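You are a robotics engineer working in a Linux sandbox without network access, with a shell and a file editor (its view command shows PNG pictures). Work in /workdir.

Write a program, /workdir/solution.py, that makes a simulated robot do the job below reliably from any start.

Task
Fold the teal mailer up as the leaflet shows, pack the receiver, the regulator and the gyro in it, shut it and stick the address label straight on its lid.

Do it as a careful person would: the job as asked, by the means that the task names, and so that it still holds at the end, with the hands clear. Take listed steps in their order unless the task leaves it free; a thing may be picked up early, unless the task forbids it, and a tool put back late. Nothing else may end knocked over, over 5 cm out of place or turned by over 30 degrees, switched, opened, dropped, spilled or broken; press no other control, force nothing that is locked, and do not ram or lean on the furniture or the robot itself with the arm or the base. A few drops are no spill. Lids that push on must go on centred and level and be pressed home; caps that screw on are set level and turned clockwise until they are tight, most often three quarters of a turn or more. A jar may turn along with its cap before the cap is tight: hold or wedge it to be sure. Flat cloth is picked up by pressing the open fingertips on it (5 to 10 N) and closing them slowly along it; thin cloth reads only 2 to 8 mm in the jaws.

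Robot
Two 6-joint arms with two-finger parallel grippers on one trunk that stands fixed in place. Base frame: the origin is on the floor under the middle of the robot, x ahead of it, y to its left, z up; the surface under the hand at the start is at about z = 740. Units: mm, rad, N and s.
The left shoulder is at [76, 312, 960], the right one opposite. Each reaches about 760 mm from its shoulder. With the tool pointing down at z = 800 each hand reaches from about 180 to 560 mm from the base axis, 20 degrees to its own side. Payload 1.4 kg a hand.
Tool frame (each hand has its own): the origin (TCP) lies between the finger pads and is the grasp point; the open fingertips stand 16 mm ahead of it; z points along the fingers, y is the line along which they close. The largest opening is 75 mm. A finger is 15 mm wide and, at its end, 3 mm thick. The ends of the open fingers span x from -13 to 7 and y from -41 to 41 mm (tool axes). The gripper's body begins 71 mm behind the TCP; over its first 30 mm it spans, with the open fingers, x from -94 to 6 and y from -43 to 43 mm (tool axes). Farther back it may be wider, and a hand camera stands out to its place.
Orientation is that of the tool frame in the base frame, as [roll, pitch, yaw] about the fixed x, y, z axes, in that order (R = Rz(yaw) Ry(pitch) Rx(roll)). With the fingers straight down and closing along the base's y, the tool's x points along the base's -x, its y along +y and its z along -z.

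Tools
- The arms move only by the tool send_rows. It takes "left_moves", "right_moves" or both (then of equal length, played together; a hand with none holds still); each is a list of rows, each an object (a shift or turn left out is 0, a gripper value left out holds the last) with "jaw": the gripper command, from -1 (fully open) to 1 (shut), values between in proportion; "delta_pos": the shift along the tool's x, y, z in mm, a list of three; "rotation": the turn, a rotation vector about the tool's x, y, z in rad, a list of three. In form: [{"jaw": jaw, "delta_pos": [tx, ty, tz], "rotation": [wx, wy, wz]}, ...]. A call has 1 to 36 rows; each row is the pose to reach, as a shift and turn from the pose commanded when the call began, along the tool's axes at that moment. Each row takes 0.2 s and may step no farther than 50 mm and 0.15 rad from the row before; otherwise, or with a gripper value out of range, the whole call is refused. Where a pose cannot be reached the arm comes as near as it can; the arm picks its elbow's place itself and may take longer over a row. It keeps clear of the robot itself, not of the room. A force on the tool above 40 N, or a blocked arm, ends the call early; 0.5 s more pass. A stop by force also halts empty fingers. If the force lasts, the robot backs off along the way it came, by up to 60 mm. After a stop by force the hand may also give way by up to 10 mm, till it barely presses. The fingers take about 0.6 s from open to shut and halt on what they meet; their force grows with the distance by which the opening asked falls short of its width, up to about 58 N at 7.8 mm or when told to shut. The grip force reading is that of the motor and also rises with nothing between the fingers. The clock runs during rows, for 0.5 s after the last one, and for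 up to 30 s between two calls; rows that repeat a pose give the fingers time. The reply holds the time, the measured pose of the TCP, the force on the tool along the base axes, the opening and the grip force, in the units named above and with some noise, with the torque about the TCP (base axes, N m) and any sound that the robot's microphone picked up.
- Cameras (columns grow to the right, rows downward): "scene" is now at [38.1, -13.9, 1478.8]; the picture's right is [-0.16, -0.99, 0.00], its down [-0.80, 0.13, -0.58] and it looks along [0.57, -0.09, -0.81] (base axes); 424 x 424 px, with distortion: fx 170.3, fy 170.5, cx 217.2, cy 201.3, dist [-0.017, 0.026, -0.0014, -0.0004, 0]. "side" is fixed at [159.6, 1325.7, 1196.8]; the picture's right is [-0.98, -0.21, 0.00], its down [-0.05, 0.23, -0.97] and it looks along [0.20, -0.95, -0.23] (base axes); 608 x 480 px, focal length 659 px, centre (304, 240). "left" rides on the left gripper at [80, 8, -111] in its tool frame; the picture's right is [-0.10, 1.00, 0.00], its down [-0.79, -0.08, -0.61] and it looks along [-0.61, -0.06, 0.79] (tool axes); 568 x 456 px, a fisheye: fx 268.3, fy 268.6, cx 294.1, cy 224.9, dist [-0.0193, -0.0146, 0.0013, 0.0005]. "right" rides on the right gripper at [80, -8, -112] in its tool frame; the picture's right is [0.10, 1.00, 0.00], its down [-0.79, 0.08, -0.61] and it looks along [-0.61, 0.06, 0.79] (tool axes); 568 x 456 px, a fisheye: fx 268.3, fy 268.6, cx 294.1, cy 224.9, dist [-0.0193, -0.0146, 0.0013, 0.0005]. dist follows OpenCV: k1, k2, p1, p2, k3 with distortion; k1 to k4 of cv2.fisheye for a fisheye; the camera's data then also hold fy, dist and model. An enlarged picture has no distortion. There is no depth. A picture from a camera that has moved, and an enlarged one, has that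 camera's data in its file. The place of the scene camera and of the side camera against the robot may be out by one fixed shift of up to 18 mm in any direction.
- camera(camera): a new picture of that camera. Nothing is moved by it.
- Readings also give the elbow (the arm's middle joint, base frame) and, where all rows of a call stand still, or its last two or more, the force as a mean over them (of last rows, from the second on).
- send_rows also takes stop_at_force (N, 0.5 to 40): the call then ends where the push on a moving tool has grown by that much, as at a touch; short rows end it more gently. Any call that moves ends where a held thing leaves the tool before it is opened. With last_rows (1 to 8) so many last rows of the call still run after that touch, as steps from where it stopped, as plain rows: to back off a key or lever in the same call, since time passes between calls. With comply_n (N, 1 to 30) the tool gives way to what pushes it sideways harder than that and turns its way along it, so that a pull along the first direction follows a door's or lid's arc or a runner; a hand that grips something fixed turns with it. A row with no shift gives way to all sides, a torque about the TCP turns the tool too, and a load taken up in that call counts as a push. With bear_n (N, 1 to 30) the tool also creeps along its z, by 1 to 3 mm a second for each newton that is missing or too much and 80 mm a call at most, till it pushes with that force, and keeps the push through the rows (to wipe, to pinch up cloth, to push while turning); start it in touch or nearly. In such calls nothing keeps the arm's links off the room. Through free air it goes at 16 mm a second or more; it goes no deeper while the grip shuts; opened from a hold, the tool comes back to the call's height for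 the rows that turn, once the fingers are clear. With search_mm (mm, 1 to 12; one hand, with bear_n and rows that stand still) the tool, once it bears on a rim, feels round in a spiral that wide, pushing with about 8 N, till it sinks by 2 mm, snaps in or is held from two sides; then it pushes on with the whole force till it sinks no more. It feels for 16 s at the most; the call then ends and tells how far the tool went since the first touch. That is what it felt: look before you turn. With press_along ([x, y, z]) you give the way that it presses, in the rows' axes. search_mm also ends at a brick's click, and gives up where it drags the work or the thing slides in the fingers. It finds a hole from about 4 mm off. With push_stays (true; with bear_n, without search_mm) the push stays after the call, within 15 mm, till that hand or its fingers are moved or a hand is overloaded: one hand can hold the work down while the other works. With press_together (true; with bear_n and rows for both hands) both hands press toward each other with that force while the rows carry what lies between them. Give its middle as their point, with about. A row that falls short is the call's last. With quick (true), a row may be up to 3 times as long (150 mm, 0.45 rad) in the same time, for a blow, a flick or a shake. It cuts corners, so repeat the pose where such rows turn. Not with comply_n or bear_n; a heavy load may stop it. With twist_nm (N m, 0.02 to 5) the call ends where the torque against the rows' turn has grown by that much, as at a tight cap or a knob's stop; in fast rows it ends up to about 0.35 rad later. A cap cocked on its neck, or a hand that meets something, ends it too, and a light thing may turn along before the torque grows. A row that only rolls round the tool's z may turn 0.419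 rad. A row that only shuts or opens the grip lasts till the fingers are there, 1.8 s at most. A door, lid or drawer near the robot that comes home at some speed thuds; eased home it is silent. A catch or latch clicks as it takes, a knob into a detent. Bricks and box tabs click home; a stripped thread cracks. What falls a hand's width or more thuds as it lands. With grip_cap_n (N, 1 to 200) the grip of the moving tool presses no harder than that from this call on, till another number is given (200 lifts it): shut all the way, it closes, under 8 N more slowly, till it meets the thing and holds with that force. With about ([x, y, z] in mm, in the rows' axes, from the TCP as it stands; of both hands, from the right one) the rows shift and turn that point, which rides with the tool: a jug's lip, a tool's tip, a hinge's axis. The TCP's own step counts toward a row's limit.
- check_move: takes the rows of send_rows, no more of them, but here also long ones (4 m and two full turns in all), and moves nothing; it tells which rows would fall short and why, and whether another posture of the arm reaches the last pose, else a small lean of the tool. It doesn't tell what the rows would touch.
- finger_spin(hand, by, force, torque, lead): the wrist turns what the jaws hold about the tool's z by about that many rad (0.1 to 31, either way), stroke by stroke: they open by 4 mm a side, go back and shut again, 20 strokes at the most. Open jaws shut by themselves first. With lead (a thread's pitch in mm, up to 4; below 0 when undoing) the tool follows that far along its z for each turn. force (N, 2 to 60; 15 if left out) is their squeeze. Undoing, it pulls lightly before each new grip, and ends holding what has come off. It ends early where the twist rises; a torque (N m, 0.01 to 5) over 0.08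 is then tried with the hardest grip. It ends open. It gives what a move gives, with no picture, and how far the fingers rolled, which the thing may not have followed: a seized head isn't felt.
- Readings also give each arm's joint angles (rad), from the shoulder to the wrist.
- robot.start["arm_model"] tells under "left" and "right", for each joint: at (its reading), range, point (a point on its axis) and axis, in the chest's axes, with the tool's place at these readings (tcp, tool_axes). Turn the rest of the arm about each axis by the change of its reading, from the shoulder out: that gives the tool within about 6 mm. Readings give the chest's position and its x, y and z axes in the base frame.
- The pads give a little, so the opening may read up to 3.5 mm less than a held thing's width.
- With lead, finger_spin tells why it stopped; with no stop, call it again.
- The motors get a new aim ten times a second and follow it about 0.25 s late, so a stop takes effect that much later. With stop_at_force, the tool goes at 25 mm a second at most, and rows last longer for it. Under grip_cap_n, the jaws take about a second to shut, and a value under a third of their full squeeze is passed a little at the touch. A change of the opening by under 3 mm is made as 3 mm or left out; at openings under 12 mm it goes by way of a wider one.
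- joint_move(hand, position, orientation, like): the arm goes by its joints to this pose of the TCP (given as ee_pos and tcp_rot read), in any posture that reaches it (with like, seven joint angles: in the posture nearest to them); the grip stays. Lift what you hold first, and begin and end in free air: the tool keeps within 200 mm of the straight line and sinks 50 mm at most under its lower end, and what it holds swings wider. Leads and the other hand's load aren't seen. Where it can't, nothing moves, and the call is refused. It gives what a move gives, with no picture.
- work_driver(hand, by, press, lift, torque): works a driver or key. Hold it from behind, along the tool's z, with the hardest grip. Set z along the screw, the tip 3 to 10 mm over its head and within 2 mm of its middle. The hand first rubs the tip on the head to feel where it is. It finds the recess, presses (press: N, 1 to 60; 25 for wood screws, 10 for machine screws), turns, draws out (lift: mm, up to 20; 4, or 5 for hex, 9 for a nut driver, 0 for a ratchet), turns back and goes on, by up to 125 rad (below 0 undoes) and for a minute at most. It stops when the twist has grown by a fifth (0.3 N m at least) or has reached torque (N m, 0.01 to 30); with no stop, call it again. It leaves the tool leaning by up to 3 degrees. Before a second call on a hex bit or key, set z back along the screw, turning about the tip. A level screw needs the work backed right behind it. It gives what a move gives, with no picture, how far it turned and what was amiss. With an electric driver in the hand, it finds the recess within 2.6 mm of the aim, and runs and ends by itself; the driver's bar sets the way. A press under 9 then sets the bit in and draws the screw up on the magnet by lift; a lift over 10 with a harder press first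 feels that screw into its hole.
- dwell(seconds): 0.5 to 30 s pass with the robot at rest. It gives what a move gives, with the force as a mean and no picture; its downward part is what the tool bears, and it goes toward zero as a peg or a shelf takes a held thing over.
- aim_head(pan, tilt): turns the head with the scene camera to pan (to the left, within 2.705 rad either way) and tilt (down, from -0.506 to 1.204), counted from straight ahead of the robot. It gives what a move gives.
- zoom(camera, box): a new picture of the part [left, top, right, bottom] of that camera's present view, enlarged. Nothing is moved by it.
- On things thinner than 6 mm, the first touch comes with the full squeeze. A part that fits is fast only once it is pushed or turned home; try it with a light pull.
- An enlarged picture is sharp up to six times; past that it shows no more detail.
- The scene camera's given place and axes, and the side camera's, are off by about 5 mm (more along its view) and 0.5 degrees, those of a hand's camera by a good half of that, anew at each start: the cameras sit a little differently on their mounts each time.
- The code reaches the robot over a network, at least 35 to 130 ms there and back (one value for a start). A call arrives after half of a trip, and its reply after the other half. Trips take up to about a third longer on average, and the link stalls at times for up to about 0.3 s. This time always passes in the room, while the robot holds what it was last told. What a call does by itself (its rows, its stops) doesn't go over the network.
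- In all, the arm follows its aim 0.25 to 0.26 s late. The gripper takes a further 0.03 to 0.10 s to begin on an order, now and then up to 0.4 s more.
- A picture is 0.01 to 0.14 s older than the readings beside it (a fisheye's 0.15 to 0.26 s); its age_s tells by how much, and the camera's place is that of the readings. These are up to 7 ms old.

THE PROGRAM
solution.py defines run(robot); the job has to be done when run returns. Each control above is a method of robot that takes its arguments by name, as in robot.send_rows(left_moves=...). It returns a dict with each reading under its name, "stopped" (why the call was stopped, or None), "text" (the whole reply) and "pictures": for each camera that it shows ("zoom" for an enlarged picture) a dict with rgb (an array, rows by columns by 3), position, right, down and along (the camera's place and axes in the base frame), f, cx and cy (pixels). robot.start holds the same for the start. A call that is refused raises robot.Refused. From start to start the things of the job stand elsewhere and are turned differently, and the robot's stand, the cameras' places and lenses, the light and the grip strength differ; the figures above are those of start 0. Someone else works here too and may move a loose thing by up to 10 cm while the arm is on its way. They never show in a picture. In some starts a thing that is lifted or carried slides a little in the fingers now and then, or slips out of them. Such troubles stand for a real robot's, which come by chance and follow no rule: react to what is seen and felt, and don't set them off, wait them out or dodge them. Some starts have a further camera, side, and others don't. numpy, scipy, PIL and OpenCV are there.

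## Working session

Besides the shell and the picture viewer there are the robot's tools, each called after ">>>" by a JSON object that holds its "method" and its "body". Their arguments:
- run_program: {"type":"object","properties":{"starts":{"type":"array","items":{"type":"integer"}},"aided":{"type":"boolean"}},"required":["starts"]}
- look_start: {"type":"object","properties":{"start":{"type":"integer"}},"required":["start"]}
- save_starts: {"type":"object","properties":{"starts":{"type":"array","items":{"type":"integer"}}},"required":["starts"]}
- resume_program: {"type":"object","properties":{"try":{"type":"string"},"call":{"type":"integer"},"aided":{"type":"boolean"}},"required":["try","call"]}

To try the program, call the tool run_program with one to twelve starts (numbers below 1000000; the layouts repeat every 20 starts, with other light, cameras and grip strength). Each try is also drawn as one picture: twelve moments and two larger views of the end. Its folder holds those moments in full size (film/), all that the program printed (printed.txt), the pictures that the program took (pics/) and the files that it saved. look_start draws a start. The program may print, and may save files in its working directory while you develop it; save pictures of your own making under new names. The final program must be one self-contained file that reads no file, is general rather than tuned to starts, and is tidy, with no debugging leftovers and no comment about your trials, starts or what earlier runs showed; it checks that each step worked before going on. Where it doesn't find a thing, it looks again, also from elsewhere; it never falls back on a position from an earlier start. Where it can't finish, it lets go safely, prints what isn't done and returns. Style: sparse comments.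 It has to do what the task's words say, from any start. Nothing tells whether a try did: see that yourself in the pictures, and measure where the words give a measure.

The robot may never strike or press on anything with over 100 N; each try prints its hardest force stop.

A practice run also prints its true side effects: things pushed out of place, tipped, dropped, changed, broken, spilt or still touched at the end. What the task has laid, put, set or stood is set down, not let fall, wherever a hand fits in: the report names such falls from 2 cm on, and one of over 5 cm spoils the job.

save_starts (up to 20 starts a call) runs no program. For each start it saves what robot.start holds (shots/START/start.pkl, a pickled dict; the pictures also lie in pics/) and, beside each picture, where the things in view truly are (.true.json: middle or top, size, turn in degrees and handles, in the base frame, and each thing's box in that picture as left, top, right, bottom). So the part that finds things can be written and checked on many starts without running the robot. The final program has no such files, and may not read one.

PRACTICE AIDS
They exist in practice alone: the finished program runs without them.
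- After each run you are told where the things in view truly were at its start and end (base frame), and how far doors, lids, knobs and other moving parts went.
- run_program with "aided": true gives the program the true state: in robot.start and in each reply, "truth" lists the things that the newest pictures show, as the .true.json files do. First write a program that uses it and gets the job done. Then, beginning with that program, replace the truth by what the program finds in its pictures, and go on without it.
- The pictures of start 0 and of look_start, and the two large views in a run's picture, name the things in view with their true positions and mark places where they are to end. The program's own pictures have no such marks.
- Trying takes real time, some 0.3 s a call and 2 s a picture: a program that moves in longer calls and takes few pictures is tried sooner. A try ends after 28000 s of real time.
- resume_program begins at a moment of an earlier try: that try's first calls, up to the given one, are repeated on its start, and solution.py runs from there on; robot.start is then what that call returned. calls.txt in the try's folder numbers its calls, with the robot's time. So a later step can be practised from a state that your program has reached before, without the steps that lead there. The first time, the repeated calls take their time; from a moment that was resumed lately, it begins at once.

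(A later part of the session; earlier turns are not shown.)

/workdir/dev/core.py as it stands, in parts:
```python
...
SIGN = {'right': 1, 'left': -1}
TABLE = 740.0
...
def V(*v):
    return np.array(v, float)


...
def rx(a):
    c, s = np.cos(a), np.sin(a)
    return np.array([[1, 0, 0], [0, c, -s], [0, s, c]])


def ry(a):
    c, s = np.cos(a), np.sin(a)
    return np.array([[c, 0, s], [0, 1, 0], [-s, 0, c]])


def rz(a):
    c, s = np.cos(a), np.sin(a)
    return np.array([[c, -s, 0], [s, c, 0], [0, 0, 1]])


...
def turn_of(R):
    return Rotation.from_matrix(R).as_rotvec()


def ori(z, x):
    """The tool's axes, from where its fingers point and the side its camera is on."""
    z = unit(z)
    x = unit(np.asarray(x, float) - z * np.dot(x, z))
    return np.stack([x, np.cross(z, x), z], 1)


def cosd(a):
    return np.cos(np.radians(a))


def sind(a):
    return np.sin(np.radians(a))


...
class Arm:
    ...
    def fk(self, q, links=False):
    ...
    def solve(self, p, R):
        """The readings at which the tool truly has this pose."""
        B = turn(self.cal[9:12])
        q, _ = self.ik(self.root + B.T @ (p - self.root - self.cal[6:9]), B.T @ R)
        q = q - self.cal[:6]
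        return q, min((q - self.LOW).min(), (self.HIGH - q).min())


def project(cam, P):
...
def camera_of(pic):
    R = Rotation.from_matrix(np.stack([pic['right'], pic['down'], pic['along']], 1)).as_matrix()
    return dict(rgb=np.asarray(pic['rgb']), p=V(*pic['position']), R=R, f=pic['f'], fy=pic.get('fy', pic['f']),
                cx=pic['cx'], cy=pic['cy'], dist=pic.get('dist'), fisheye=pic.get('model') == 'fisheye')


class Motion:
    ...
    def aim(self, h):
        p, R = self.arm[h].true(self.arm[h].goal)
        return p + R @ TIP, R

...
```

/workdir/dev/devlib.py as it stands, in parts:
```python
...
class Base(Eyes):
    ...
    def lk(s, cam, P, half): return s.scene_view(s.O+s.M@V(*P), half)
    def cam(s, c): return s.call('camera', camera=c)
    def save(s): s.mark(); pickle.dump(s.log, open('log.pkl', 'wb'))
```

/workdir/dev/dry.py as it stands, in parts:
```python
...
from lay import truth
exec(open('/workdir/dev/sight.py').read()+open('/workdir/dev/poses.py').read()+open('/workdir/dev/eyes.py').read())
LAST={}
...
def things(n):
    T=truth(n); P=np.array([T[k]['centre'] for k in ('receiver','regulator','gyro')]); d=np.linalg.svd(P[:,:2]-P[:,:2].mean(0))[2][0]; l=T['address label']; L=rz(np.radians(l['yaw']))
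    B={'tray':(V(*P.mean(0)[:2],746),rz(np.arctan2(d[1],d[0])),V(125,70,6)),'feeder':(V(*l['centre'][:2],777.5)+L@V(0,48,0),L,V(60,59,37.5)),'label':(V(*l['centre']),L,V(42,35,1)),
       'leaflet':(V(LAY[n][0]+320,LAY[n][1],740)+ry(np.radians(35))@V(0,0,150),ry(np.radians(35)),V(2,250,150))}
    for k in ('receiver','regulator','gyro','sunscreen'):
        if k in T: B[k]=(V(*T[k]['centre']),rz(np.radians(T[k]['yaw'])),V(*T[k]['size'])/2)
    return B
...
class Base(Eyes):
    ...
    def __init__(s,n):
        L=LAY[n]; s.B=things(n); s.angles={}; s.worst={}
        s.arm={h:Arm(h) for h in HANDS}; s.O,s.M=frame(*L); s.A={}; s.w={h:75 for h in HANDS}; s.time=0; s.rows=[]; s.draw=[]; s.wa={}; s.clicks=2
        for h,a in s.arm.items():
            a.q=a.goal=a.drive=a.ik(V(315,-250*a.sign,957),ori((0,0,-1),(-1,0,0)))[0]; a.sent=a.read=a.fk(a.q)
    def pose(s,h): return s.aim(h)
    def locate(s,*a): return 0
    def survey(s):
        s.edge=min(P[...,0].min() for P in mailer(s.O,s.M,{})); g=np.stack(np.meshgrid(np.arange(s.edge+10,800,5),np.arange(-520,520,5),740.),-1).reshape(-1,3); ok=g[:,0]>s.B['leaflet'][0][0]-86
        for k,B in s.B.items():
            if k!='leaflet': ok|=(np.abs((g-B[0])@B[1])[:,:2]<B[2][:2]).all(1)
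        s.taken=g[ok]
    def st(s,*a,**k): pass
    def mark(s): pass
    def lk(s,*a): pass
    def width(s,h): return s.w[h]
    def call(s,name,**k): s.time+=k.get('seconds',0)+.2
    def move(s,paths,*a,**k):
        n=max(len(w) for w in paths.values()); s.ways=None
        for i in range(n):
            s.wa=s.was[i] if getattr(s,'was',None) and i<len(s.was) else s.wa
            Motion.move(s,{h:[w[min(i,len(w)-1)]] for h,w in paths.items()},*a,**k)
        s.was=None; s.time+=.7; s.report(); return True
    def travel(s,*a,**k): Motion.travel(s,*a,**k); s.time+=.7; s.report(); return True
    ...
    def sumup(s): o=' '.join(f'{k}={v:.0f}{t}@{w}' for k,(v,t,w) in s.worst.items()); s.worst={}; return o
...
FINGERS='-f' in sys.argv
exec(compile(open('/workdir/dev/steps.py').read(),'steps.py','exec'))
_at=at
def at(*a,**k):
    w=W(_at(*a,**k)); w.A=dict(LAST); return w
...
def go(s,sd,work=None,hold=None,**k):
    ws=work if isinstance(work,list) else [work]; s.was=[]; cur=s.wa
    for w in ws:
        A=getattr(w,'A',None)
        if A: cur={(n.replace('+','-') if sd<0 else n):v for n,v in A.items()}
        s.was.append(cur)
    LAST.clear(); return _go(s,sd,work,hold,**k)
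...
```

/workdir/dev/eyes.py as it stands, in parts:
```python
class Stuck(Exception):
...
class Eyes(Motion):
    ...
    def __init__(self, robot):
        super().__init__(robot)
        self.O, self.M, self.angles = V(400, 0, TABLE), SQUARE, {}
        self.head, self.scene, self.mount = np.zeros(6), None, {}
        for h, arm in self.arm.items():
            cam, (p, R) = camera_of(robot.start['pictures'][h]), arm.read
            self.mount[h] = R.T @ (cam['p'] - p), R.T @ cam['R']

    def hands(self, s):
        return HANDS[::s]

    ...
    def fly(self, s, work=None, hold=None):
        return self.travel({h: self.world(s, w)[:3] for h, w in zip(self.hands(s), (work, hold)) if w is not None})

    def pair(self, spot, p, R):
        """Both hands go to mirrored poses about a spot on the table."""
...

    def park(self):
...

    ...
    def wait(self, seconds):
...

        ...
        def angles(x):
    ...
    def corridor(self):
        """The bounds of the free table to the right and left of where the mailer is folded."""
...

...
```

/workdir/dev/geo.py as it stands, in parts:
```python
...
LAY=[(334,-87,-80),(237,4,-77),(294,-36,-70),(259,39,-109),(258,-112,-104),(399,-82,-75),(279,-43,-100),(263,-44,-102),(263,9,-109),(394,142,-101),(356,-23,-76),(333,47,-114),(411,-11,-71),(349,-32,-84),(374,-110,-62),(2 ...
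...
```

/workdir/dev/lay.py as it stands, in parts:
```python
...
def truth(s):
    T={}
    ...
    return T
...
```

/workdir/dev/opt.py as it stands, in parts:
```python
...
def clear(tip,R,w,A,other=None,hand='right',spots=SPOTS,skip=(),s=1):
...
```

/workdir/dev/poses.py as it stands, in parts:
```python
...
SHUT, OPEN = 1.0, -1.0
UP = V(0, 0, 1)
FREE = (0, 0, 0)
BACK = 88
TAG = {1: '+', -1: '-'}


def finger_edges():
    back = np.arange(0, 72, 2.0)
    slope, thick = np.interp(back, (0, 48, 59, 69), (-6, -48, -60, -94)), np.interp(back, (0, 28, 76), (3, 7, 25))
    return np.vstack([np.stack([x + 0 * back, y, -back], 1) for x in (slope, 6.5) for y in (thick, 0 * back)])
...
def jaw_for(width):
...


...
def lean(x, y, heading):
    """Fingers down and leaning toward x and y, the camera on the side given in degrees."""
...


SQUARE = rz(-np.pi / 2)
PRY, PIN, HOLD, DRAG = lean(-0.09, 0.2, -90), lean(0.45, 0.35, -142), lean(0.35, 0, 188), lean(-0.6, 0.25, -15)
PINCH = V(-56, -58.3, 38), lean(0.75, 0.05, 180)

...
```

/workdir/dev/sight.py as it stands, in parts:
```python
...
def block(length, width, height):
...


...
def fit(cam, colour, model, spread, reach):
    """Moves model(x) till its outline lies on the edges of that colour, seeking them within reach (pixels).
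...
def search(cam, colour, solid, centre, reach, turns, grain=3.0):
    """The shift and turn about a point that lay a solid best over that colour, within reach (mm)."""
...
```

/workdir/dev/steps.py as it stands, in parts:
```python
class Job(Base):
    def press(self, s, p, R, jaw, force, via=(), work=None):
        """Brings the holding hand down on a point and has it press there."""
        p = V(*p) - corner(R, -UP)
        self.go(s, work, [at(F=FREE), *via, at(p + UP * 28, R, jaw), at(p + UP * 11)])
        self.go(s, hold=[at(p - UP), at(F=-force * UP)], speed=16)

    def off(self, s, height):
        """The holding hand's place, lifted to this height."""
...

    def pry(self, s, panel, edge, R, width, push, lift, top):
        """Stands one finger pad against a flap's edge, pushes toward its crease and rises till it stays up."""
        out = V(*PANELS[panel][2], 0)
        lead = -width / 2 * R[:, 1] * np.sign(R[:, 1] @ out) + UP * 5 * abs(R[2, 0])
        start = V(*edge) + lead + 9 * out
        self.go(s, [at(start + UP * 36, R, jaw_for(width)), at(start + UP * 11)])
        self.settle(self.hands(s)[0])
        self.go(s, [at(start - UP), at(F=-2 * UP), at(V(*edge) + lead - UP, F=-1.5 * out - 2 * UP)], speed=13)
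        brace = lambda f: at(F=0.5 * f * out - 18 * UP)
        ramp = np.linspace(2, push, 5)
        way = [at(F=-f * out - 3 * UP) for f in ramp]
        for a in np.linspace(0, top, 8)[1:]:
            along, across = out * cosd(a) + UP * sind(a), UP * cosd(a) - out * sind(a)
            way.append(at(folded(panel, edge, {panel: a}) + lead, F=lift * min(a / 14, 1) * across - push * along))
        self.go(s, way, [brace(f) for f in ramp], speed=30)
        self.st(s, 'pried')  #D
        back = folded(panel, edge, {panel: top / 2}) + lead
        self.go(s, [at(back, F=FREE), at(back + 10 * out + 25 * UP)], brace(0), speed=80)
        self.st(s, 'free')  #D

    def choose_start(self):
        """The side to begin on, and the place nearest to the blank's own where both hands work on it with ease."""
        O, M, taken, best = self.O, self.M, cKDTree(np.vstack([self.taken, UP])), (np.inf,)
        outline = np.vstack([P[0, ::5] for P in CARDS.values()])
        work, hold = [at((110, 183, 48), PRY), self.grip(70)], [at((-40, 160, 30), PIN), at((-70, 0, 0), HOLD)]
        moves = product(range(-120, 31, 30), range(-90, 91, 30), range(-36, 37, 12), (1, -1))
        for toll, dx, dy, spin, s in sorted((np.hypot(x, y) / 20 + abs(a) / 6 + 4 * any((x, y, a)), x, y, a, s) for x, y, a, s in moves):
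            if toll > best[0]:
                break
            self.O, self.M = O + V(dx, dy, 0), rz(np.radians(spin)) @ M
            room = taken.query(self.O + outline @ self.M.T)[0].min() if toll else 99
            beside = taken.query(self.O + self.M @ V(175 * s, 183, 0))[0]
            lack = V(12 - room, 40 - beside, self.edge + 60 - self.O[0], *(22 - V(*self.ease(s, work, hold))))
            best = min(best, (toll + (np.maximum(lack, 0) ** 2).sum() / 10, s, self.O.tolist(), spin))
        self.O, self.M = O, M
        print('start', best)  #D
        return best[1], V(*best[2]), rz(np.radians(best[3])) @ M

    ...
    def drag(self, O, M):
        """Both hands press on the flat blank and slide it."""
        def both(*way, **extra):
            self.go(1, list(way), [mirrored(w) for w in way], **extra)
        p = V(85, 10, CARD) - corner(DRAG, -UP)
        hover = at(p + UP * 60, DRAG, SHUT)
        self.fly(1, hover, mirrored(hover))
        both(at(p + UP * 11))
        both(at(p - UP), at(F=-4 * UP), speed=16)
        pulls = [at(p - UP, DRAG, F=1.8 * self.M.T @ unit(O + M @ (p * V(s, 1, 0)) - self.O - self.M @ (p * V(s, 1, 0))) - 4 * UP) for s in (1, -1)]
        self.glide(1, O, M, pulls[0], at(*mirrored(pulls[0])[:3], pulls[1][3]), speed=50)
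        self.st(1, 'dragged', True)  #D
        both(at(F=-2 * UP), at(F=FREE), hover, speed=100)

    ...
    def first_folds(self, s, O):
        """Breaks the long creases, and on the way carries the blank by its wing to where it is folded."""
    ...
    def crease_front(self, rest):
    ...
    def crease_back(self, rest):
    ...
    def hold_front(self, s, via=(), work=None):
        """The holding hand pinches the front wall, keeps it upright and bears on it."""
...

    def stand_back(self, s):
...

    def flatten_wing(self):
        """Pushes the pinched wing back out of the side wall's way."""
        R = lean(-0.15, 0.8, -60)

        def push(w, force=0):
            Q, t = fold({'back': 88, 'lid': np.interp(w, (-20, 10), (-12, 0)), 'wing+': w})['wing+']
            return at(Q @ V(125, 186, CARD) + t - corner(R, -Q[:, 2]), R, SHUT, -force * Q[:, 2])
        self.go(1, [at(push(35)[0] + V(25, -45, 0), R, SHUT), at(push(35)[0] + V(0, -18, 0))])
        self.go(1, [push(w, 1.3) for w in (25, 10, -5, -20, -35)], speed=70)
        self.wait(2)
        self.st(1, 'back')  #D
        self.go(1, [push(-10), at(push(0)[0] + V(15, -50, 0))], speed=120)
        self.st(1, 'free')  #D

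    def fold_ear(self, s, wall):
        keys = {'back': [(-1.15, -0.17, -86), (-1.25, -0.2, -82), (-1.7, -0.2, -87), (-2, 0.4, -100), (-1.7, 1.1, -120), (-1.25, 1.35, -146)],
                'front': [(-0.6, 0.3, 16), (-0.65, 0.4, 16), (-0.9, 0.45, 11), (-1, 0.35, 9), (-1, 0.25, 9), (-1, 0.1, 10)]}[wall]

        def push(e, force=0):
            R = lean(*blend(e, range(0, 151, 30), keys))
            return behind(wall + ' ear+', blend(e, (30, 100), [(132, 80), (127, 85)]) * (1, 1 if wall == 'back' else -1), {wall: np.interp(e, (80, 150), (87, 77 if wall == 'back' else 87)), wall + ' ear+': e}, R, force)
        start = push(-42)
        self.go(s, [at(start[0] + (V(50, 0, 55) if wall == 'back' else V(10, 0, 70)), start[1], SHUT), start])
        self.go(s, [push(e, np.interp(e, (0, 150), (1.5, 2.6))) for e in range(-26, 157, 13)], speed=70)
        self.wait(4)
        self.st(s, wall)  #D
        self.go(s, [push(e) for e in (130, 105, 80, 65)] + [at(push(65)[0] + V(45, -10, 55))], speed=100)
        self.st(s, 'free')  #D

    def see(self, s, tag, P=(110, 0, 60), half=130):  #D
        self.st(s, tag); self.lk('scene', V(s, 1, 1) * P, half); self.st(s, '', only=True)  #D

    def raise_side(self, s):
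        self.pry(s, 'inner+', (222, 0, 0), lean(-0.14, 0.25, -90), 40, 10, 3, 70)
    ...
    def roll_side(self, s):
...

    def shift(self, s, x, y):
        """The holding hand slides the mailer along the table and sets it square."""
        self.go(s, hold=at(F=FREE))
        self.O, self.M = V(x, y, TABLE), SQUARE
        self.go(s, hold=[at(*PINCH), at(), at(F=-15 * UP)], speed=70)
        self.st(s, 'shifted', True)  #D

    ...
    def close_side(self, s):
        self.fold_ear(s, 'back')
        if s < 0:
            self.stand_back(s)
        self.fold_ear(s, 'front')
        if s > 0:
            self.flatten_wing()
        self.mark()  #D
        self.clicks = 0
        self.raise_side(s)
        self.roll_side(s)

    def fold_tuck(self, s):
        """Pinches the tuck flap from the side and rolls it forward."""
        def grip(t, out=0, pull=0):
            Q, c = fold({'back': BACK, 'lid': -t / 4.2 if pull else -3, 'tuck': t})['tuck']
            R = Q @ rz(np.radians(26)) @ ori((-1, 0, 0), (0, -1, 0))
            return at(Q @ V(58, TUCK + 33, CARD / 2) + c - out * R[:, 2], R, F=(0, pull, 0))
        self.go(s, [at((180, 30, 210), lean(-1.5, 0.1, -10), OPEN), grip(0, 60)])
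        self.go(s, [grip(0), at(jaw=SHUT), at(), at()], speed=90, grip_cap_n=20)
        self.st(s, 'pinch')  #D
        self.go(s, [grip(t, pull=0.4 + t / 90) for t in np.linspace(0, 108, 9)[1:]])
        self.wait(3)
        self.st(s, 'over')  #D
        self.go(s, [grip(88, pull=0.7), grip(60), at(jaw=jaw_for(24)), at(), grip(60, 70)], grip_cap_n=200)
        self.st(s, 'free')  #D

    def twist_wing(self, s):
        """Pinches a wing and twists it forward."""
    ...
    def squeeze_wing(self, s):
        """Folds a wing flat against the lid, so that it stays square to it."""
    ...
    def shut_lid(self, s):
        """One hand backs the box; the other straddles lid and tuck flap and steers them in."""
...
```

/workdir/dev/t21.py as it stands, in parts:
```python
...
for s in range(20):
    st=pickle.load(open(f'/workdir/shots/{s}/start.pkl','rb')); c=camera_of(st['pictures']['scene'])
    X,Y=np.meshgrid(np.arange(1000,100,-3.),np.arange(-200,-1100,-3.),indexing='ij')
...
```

```bash
cd /workdir/dev; python3 - <<'E'
s=open('steps.py').read()
s=s.replace("*(22 - V(*self.ease(s, work, hold))))","*(25 - V(*self.ease(s, work, hold))))").replace("** 2).sum() / 10","** 2).sum() / 15")
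a=s.index("    def flatten_wing(self):"); b=s.index("    def fold_ear(self")
s=s[:a]+s[a:b].replace("flatten_wing(self)","flatten_wing(self, s)").replace("self.go(1,","self.go(s,").replace("self.st(1,","self.st(s,")+s[b:]
a=s.index("    def shift(self, s, x, y):"); b=s.index("    def fold_tuck(self")
s=s[:a]+'''    def shift(self, s, y, spin=0):
        """The holding hand slides the mailer along the table and sets it square, or turned by so many degrees."""
        self.go(s, hold=at(F=FREE))
        self.O, self.M = V(400, y, TABLE), rz(np.radians(spin)) @ SQUARE
        self.go(s, hold=[at(*PINCH), at(), at(F=-15 * UP)], speed=70)
        self.st(s, 'shifted', True)  #D

    def let_go(self, s):
        self.go(s, hold=[at(F=FREE), at(jaw=jaw_for(30)), at(), at(self.tip(s, 1) + V(-20, 0, 60))], speed=100)
        self.go(s, hold=at((-190, -40, 150)))

    def close_side(self, s, pinched):
        self.fold_ear(s, 'back')
        if s < 0:
            self.stand_back(s)
        self.fold_ear(s, 'front')
        if s == pinched:
            self.flatten_wing(s)
        self.see(s, 'ears')  #D
        self.clicks = 0
        self.raise_side(s)
        self.roll_side(s)

'''+s[b:]
s=s.replace('''    def see(self, s, tag, P=(110, 0, 60), half=130):  #D
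        self.st(s, tag); self.lk('scene', V(s, 1, 1) * P, half); self.st(s, '', only=True)  #D

''','')
s=s.replace("        self.mark()  #D\n","")
s=s.rstrip()+'''

    def spot(self, cam, colour, shape, centre, reach, turns=range(0, 180, 10)):
        """Looks for a solid of one colour around a place. Gives where it stands and how it is turned, or None."""
        shift, spin, score = search(cam, colour, [shape + centre], centre, reach, turns, 2)
        place = lambda x: (centre + shift + V(*x[:2], 0), rz(spin + x[2]))
        x, _, agree, share = fit(cam, colour, lambda x: [place(x)[0] + shape @ place(x)[1].T], (4, 4, 0.15), 6)
        print('  spot', colour, place(x)[0], np.degrees(spin + x[2]).round(1), round(score, 2), agree, round(share, 2))  #D
        if score > 0.5 and agree > 15 and share > 0.6:
            return place(x)

    def seek(self, colour, shape, z, near, **extra):
        """Looks around a likely place first, then all over the table, then with the hands' cameras."""
        side = np.sign(near[1] - 1)
        for x, y, reach in ((*near[:2], 130), (450, 300 * side, 260), (450, 0, 260), (450, -300 * side, 260)):
            found = self.spot(self.scene_view(V(x, y, z), reach + 50), colour, shape, V(x, y, z), reach, **extra)
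            if found:
                return found
        for y in (330, 150):
            self.pair(V(400, 0, TABLE), (y, -20, 200), lean(-0.2, 0.4, -90))
            self.wait(0.5)
            for h, s in SIGN.items():
                found = self.spot(self.hand_view(h), colour, shape, V(420, -s * (y - 30), z), 220, **extra)
                if found:
                    return found

    def pick(self, name, p, P):
        """Takes a part across its width, the fingers leaning as they have to in the box. Gives the side and the lean."""
        colour, size, _ = PARTS[name]
        s = -1 if p[1] > self.O[1] - 60 else 1
        h = self.hands(s)[0]

        def toll(flip, pitch, roll):
            R = P @ rz(np.radians(flip)) @ rx(np.radians(roll)) @ ry(-np.radians(pitch)) @ ori(-UP, (-1, 0, 0))
            ease = min(self.arm[h].ease(p + UP * z, R) for z in (0, 60))
            return (abs(pitch - 31) / 7) ** 1.5 + (abs(roll) / 6) ** 1.5 + max(16 - ease, 0) ** 2 / 4, pitch, R.tolist()
        for _ in range(4):
            _, pitch, R = min(toll(*o) for o in product((0, 180), range(-11, 46, 7), range(-18, 19, 6)))
            self.move({h: [(self.aim(h)[0] * V(1, 1, 0) + UP * (TABLE + 110),)]})
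            self.travel({h: (p + UP * 90, V(*R), jaw_for(size[1] + 26))})
            self.move({h: [(p + UP * 36,)]})
            self.settle(h)
            self.wait(0.5)
            found = self.spot(self.hand_view(h), colour, block(*size), p, 120)
            if not found:
                return None
            (p, P), before = found, (p, P)
            spin = (turn_of(P @ before[1].T)[2] + np.pi / 2) % np.pi - np.pi / 2
            if np.linalg.norm(p - before[0]) < 20 and abs(spin) < 0.2:
                break
        self.move({h: [(p + UP * 24, rz(spin) @ V(*R)), (p + UP * 4,)]}, speed=40)
        self.move({h: [at(jaw=SHUT)] + [at()] * 4}, grip_cap_n=15 if pitch > 15 else 8)
        self.st(s, ('grip', pitch))  #D
        if abs(self.width(h) - size[1]) < 5 and self.move({h: [(p + UP * 45,)]}, speed=100):
            return s, pitch
        self.move({h: [at(jaw=jaw_for(size[1] + 26)), at(), at(), (p + UP * 110,)]}, grip_cap_n=200)

    def put(self, name, s, pitch):
        _, size, x = PARTS[name]
        x, y = s * x, -1 if pitch > 15 else -6
        R, h = lean(x / 370, 0.6 if pitch > 15 else 0.5, -90), self.hands(s)[0]
        holds = lambda: self.width(h) > size[1] - 6
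        if self.go(s, [at((160, -20, 50)), at((150, -20, 100), R)]) and holds():
            self.locate()
            self.settle(h)
            if self.go(s, [at((x, -12, 100)), at((x, y, 60)), at((x, y, 26))], speed=100) and holds():
                self.go(s, [at((x, y, 7)), at(F=-3 * UP)], speed=18)
        self.st(s, 'down')  #D
        self.go(s, [at(F=FREE), at(jaw=jaw_for(size[1] + 7)), at(), at()], grip_cap_n=200)
        tip = self.tip(s)
        self.go(s, [at(tip + UP * 23), at(V(tip[0], tip[1] - 11, max(tip[2] + 23, 100)))], speed=70)
        self.go(s, at(*ASIDE))

    def pack(self, name):
        colour, size, x = PARTS[name]
        near = V(450, 300, 0)
        for _ in range(5):
            found = self.seek(colour, block(*size), TABLE + 4, near)
            if not found:
                break
            near = found[0]
            if (np.abs(self.M.T @ (near - self.O)) < (72, 42, 20)).all():
                return
            held = self.pick(name, *found)
            if held:
                self.put(name, *held)
                near = self.O + self.M @ V(x, 0, 0)
            else:
                self.pair(self.O, *ASIDE)
        raise Stuck(f'the {name} is not in the mailer')

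    def find_label(self):
        found = self.seek('white', LABEL, LABEL_Z, V(350, -380, 0), turns=range(-140, -39, 5))
        if not found:
            raise Stuck('the label is not in sight')
        return found

    def label_grasp(self, p, L):
        """The side, the heading and the slope with which a hand takes the label's free end with most ease."""
        def toll(s, heading, slope):
            arm, ease = self.arm[self.hands(s)[0]], []
            for tip, R, _, _ in self.label_way(heading, slope)[1::2]:
                M = L * V(s, 1, 1)
                ease.append(arm.ease(p + M @ tip, M @ R * V(1, s, 1)))
            q, _ = arm.solve(p, M @ R * V(1, s, 1))
            beyond = p[1] - min(k[1] for k in arm.fk(q, True)[4:6])
            ease.append(self.ease(s, [self.lay(heading, 35, 0)])[0])
            return (slope - 35) / 4 + abs(heading - 30) / 30 + max(beyond - 140, 0) ** 2 / 300 + (np.maximum(18 - V(*ease), 0) ** 2).sum() / 20, s, heading, slope
        best = min(toll(*o) for o in product((1, -1), range(-15, 66, 5), range(35, 56, 5)))
        print('label', best)  #D
        return best[1:]

    def label_way(self, heading, slope):
        R = rz(np.radians(heading)) @ rx(-np.radians(slope)) @ ori((0, 1, 0), (-1, 0, 0))
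        tip, ahead = V(np.interp(heading, (-30, 30, 60), (-15, 15, 28)), -21, 0), V(-sind(heading), cosd(heading), 0)
        return [at(tip + d, R) for d in (70 * UP - 35 * ahead, -35 * ahead, 0, V(0, -8, 10), V(0, -20, 30), V(0, -35, 60))]

    def lay(self, heading, slope, flat, up=0):
        """The hand's pose with the label's far edge on the lid, and so much of it lying flat."""
        r, free = np.radians(slope), 57 - flat
        back, high = (free * np.sin(r) / r, free * (1 - np.cos(r)) / r) if flat else (free * np.cos(r), free * np.sin(r))
        return at((self.label_way(heading, 0)[2][0][0] + 4, 33 - flat - back, 64 + high + up), rx(-r) @ self.label_way(heading, 0)[2][1])

    def take_label(self):
        box = self.O, self.M
        p, L = self.find_label()
        s, heading, slope = self.label_grasp(p, L)
        way, h = self.label_way(heading, slope), self.hands(s)[0]
        self.O, self.M = p, L
        self.fly(s, at(*way[0][:2], jaw_for(44)))
        self.go(s, way[1])
        self.settle(h)
        self.go(s, at())
        self.spot(self.hand_view(h), 'white', LABEL, p, 120, range(-140, -39, 5))  #D
        self.go(s, way[2], speed=40)
        self.go(s, [at(jaw=SHUT), at(), at()])
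        self.st(s, 'label')  #D
        self.go(s, way[3:], speed=25)
        self.O, self.M = box
        return s, heading

    def stick_label(self, s, heading):
        lay = lambda *a: self.lay(heading, *a)
        self.fly(s, at(*lay(35, 0, 70)[:2], None), at((-150, 30, 150), lean(0.6, -0.1, 180), SHUT))
        self.go(s, lay(35, 0, 25))
        self.settle(self.hands(s)[0])
        self.go(s, lay(35, 0, 15))
        self.lab(s, 'over')  #D
        self.go(s, [lay(35, 0), lay(33, 8), lay(32, 20)], speed=15)
        self.lab(s, 'laid')  #D
        self.go(s, hold=[at((-18, 22, 100)), at((-18, 22, 76))])
        self.go(s, hold=[at((-18, 22, 65)), at(F=-8 * UP)], speed=15)
        self.go(s, [at(self.tip(s) + 3 * UP, jaw=jaw_for(12)), at(), at()])
        back = V(sind(heading), -cosd(heading), 0)
        self.go(s, [at(self.tip(s) + back * d + UP * z) for d, z in ((14, 0), (28, 3), (50, 23))], speed=20)
        self.go(s, at(*ASIDE, SHUT), [at(F=FREE), self.off(s, 85)])
        self.lab(s, 'stuck')  #D
        dabs = [at(F=FREE)]
        for x, y in ((-28, 22), (28, 22), (28, -22), (0, -22), (-28, -22), (0, 0)):
            dabs += [at((x, y, 76)), at((x, y, 65)), at(F=-7 * UP), at(F=FREE), at((x, y, 76))]
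        self.go(s, hold=dabs + [at((-150, 0, 150))], speed=40)
        self.lab(s, 'dabbed')  #D

    def stage(self, k):
        right, left = self.bounds if k else (0, 0)
        if k == 0:
            self.call('aim_head', pan=0, tilt=1.08)
            print(self.calibrate())
            self.park()
            self.locate()
            self.survey()
            self.bounds = right, left = self.corridor()
            print('corridor', right, left)
        if k == 1:
            goal = V(np.clip(self.O[0] + 135, 385, 400), np.clip(0, right + 232, left - 270), TABLE)
            self.pinched, O, M = self.choose_start()
            if not np.allclose(O + M[0], self.O + self.M[0]):
                self.drag(O, M)
                self.locate()
                self.st(1, 'located')
            self.first_folds(self.pinched, goal)
            self.angles = {'front': 26, 'back': 45, 'wing' + TAG[self.pinched]: 27}
            self.locate('front', 'back')
            self.st(1, 'located')
        if k == 2:
            self.crease_front(26)
            self.angles['front'] = 82
            self.locate('front', 'back')
            self.st(1, 'located')
            self.crease_back(43)
            self.go(1, at((190, -40, 150)), [at(F=FREE), self.off(1, 40), at((-170, -40, 170))])
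            self.angles['back'] = 86
            self.locate('front', 'back')
            self.st(1, 'located')
        if k == 3:
            self.hold_front(-1)
            self.shift(-1, np.clip(0, right + 232, left - 270))
            self.locate()
            self.st(-1, 'located')
            self.close_side(-1, self.pinched)
            self.go(-1, at((190, -40, 150)))
            self.let_go(-1)
            self.angles.update(WALLS[-1], front=88, back=88)
            self.locate()
            self.st(1, 'located')
        if k == 4:
            self.hold_front(1)
            self.shift(1, max(0, right + 335))
            self.locate()
            self.st(1, 'located')
            self.close_side(1, self.pinched)
            self.go(1, at((190, -40, 150)))
            self.shift(1, max(0, right + 300))
            self.let_go(1)
            self.angles = {**WALLS[1], **WALLS[-1], 'front': 89, 'back': 89}
            self.pair(self.O, *ASIDE)
            self.locate()
            self.st(1, 'located')
        if k == 5:
            for name in PARTS:
                self.pack(name)
            self.locate()
        if k == 6:
            for s in (1, -1):
                self.hold_front(s)
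                self.twist_wing(s)
                self.squeeze_wing(s)
                self.angles['wing' + TAG[s]] = 98
                self.see(s, 'wing')
                if s > 0:
                    self.let_go(s)
                    self.locate()
            self.fold_tuck(-1)
            self.angles['tuck'] = 57
            self.go(-1, at((190, -40, 160)))
            self.shift(-1, max(0, right + 300), np.clip(np.degrees(turn_of(self.find_label()[1])[2]) + 90, 0, 35))
            self.let_go(-1)
            self.locate('tuck')
            self.st(1, 'located')
        if k == 7:
            self.shut_lid(1)
            self.angles.update(lid=91, tuck=88, back=90)
            self.pair(self.O, *ASIDE)
            self.locate('lid')
            self.st(1, 'located')
        if k == 8:
            self.park()
            self.stick_label(*self.take_label())
            self.park()
'''
open('steps.py','w').write(s)
s=open('poses.py').read()
s=s.replace("PINCH = V(","ASIDE = V(230, -40, 170), lean(-0.3, 0.2, -60)\nPINCH = V(")
s=s.replace("TAG = {1: '+', -1: '-'}\n","""TAG = {1: '+', -1: '-'}
WALLS = {s: {name + tag: 90 for name in ('front ear', 'back ear', 'outer', 'top', 'inner')} for s, tag in TAG.items()}
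# colour, size and place along the mailer
PARTS = {'receiver': ('green', (56, 34, 16), 0), 'gyro': ('yellow', (42, 30, 16), 48), 'regulator': ('blue', (52, 32, 18), -48)}
LABEL, LABEL_Z = block(85, 70, 0.2), TABLE + 75
""")
open('poses.py','w').write(s)
s=open('devlib.py').read()
s=s.replace("    def cam(s, c)","""    def see(s, sd, tag): s.lk('scene', (0, 70, 30), 290); s.st(sd, tag)
    def lab(s, sd, tag):
        s.lk('scene', (0, 0, 70), 110); t = s.T['address label']; m = s.T['teal mailer']; s.st(sd, tag, True)
        print('   label', rz(-np.radians(m['yaw']))@(V(*t['centre'])-m['centre']), t['yaw']-m['yaw'], t['tilt'], t['foot_top_z'])
    def cam(s, c)""")
open('devlib.py','w').write(s)
s=open('dry.py').read()
s=s.replace("    def locate(s,*a): return 0\n","""    def locate(s,*a): return 0
    def see(s,*a): pass
    def lab(s,*a): pass
    def settle(s,*a): pass
    def hand_view(s,*a): pass
    def calibrate(s): pass
    def scene_view(s,*a): pass
""").replace("s.B=things(n);","s.B=things(n); s.truth=truth(n);")
s+='''
def spot(s,cam,colour,shape,centre,*a,**k):
    n={'green':'receiver','blue':'regulator','yellow':'gyro','white':'address label'}[colour]; t=s.truth[n]
    return V(*t['centre'][:2],centre[2]),rz(np.radians(t['yaw']))
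Job.spot=spot
_put=Job.put; _pick=Job.pick
def pick(s,name,*a):
    s.B.pop(name); s.width=lambda h:PARTS[name][1][1]; r=_pick(s,name,*a); del s.width; return r
def put(s,name,*a):
    s.width=lambda h:PARTS[name][1][1]; _put(s,name,*a); del s.width; s.truth[name]['centre']=s.O
Job.put=put; Job.pick=pick
def after(name,f):
    old=getattr(Job,name)
    def g(s,*a,**k):
        LAST.clear(); r=old(s,*a,**k); s.A.update(f(s,*a) or {}); s.wa={}; LAST.clear(); return r
    setattr(Job,name,g)
after('choose_start',lambda s:{})
after('break_front',lambda s,sd:{'front':26,'back':45,'wing'+TAG[sd]:27})
after('crease_front',lambda s,*a:{'front':85}); after('crease_back',lambda s,*a:{'back':86})
after('fold_ear',lambda s,sd,w:{w+' ear'+TAG[sd]:86}); after('flatten_wing',lambda s,sd:{'wing'+TAG[sd]:0})
after('roll_side',lambda s,sd:WALLS[sd]); after('twist_wing',lambda s,sd:{'wing'+TAG[sd]:67}); after('squeeze_wing',lambda s,sd:{'wing'+TAG[sd]:98})
after('fold_tuck',lambda s,sd:{'tuck':57}); after('shut_lid',lambda s,sd:{'tuck':90,'lid':90,'back':90}); after('label_grasp',lambda *a:{})
Job.seat=(lambda old:lambda s,sd:old(s,sd) or True)(Job.seat)
'''
open('dry.py','w').write(s)
E
cat > d4.py <<'E'
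from dry import *
import io,contextlib
for n in map(int,sys.argv[1].split(',')):
    b=Job(n); b.verbose=False; b.slack=.6; print('==',n,LAY[n])
    for k in range(9):
        with contextlib.redirect_stdout(io.StringIO()) as f: b.stage(k)
        o=b.sumup()+''.join(l for l in f.getvalue().replace('np.float64','').split('\n') if l.startswith('label'))
        if o and str(k) in sys.argv[2]: print('  ',k,o)
    print('   time',round(b.time))
E
time (python3 d4.py 18,4 12345678 > /tmp/a.txt &  python3 d4.py 9,2 12345678 > /tmp/b.txt; wait); cat /tmp/a.txt /tmp/b.txt
```

```text
== 18 (311, -14, -72)
   2 l body:wing-=2@crease_back:151 l wrist:tuck=0@crease_back:151 r obst leaflet=7@crease_back:152
   3 l body:tuck=4@flatten_wing:197
   5 l obst tray=0@pick:425
   6 l m=-5j6@stage:609
   7 r m=-21j4@shut_lid:350 r elbow=-3@shut_lid:350 l body:lid=5@shut_lid:352
   8 card label=0@take_label:504 r plank=17@take_label:505 r body:table=8@take_label:505 r obst label=0@take_label:510 r body:outer+=-0@take_label:512 r body:top+=-0@take_label:510 r body:tuck=-0@take_label:510 r body:front ear+=-0@take_label:510 r body:front=-1@take_label:509 r body:lid=0@take_label:512 r body:inner+=1@take_label:510 r body:wing+=-1@take_label:509 r obst feeder=6@take_label:510label ((0.0), 1, 30, 35)
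   time 643
== 4 (258, -112, -104)
   2 r m=7j4@crease_back:170 l wrist:tuck=1@crease_back:151 r obst leaflet=0@crease_back:152
   3 l obst leaflet=0@fold_ear:211 r m=6j6@let_go:280
   4 r obst leaflet=0@fold_ear:211 r body:tuck=4@flatten_wing:197
   5 l obst tray=0@pick:425 l plank=11@pick:425
   6 l m=7j4@fold_tuck:303
   7 l body:lid=5@shut_lid:352
   8 card label=0@take_label:504 r body:outer+=0@take_label:510 r body:front=-0@take_label:512 r body:table=8@take_label:510 r obst label=0@take_label:510 r body:top+=-0@take_label:509 r body:tuck=-0@take_label:509 r body:inner+=-1@take_label:510 r body:front ear+=-1@take_label:512 r body:lid=0@take_label:510 r body:wing+=-0@take_label:512 r obst feeder=5@take_label:510 r m=1j4@stick_label:529label ((1.9073028233985592), 1, 45, 35)
   time 643
== 9 (394, 142, -101)
   2 l body:wing-=2@crease_back:151 l wrist:tuck=1@crease_back:151
   3 l body:tuck=4@flatten_wing:197
   5 l obst tray=0@pick:425 l elbow=24@pick:414
   6 l m=-43j6@stage:609
   7 l m=7j6@shut_lid:350 l body:lid=5@shut_lid:352
   8 card label=0@take_label:504 l body:front=-0@take_label:512 l body:outer-=-1@take_label:510 l body:table=8@take_label:510 l obst label=0@take_label:510 l body:inner-=-0@take_label:510 l body:lid=0@take_label:510 l body:tuck=-0@take_label:510 l body:top-=-0@take_label:509 l body:front ear-=-1@take_label:509 l body:wing-=-0@take_label:512 l obst feeder=5@take_label:510 l m=-0j4@stick_label:529label ((0.5182804662996159), -1, 45, 35)
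   time 665
== 2 (294, -36, -70)
   2 l body:wing-=2@crease_back:151 l wrist:tuck=1@crease_back:151 r obst leaflet=0@crease_back:152
   3 l body:tuck=4@flatten_wing:197
   5 l obst tray=0@pick:425
   6 l m=7j4@fold_tuck:303
   7 l body:lid=5@shut_lid:352
   8 card label=0@take_label:504 l plank=7@take_label:512 l body:table=8@take_label:505 l obst feeder=2@take_label:510 l obst label=0@take_label:510 l body:inner-=-0@take_label:509 l body:lid=1@take_label:509 l body:wing-=-0@take_label:512 l body:top-=-0@take_label:509 l body:front ear-=-0@take_label:512 l body:outer-=-0@take_label:509 l body:tuck=2@take_label:509 l body:front=0@take_label:512 l m=3j4@stick_label:529label ((2.8610016449019575), -1, 65, 35)
   time 655
real	0m56.541s
user	1m50.392s
sys	0m0.815s
```

```bash
cd /workdir; python3 - <<'E'
from PIL import Image
import glob
fs=sorted(glob.glob('shots/*/pics/000_side.png'),key=lambda f:int(f.split('/')[1])); print([f.split('/')[1] for f in fs])
o=Image.new('RGB',(1520,800))
for i,f in enumerate(fs[:8]): o.paste(Image.open(f).convert('RGB').crop((0,80,380,480)),(i%4*380,i//4*400))
o.save('pics/a.png')
E
```

```text
['0', '1', '2', '3', '4', '5', '6', '7', '8', '9', '10', '11', '12', '13', '14', '15', '16', '17', '18', '19']
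```

View /workdir/pics/a.png

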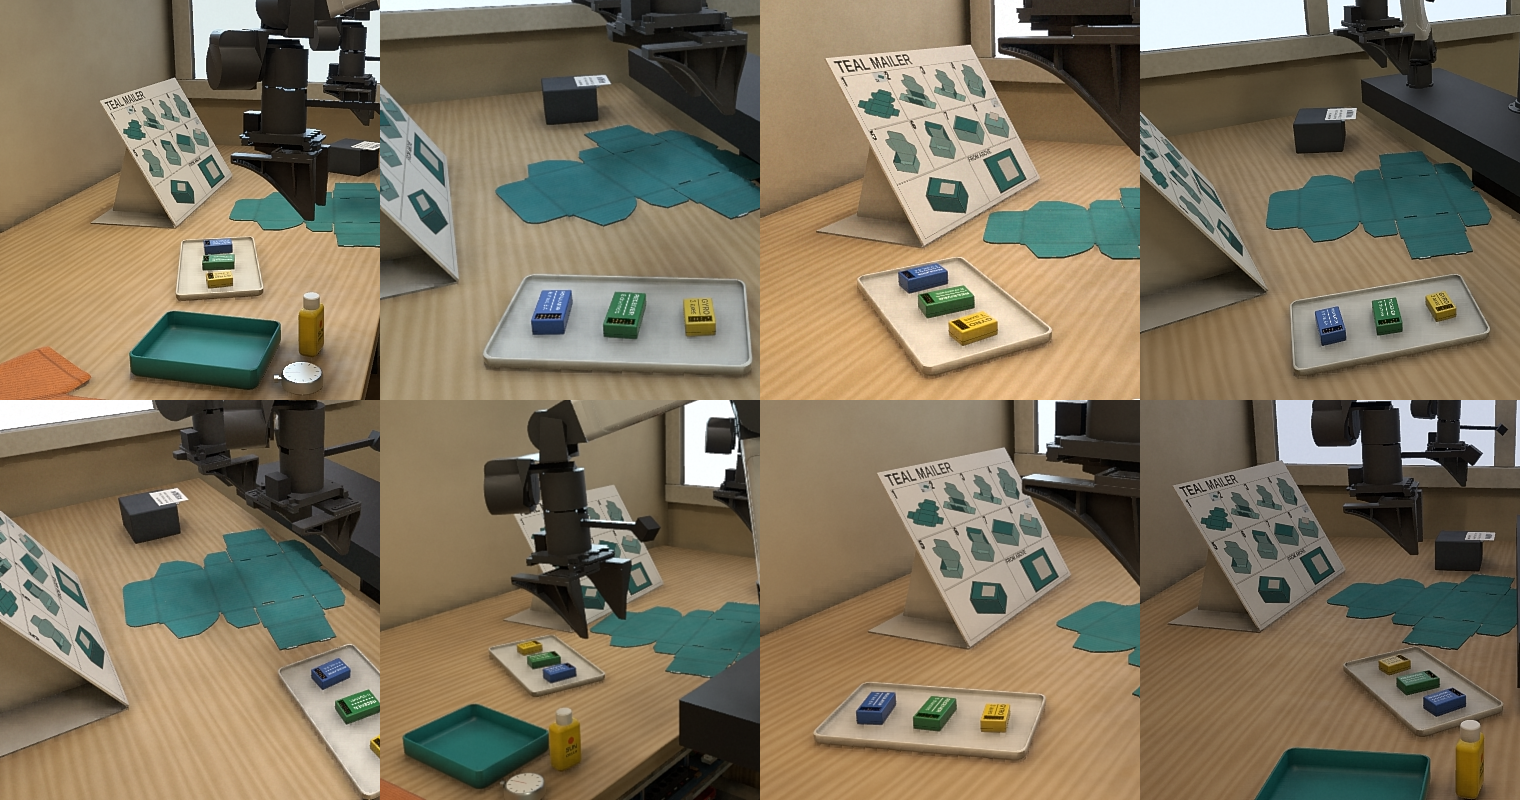

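```bash
cd /workdir/dev; cat > t23.py <<'E'
from lay import *
from geo import LAY
import pickle
exec(open('/workdir/dev/sight.py').read())
ims=[]
for s in range(20):
    st=pickle.load(open(f'/workdir/shots/{s}/start.pkl','rb')); c=camera_of(st['pictures']['scene']); x0,y0,_=LAY[s]
    X,Y=np.meshgrid(np.arange(x0+900,x0+220,-2.5),np.arange(y0+380,y0-370,-2.5),indexing='ij')
    u=project(c,np.stack([X,Y,0*X+740],-1)).astype(np.float32)-.5
    im=cv2.remap(c['rgb'][...,::-1].copy(),u[...,0],u[...,1],cv2.INTER_CUBIC)
    for x in (300,350): cv2.line(im,(0,int((900-x)/2.5)),(300,int((900-x)/2.5)),(0,0,255))
    for y in (-200,0,200): cv2.line(im,(int((380-y)/2.5),230),(int((380-y)/2.5),250),(255,0,0))
    cv2.putText(im,str(s),(3,14),0,.5,(255,0,0)); ims.append(im)
cv2.imwrite('/workdir/pics/a.png',np.vstack([np.hstack(ims[i:i+5]) for i in range(0,20,5)]))
E
python3 t23.py
```

```text
(no output)
```

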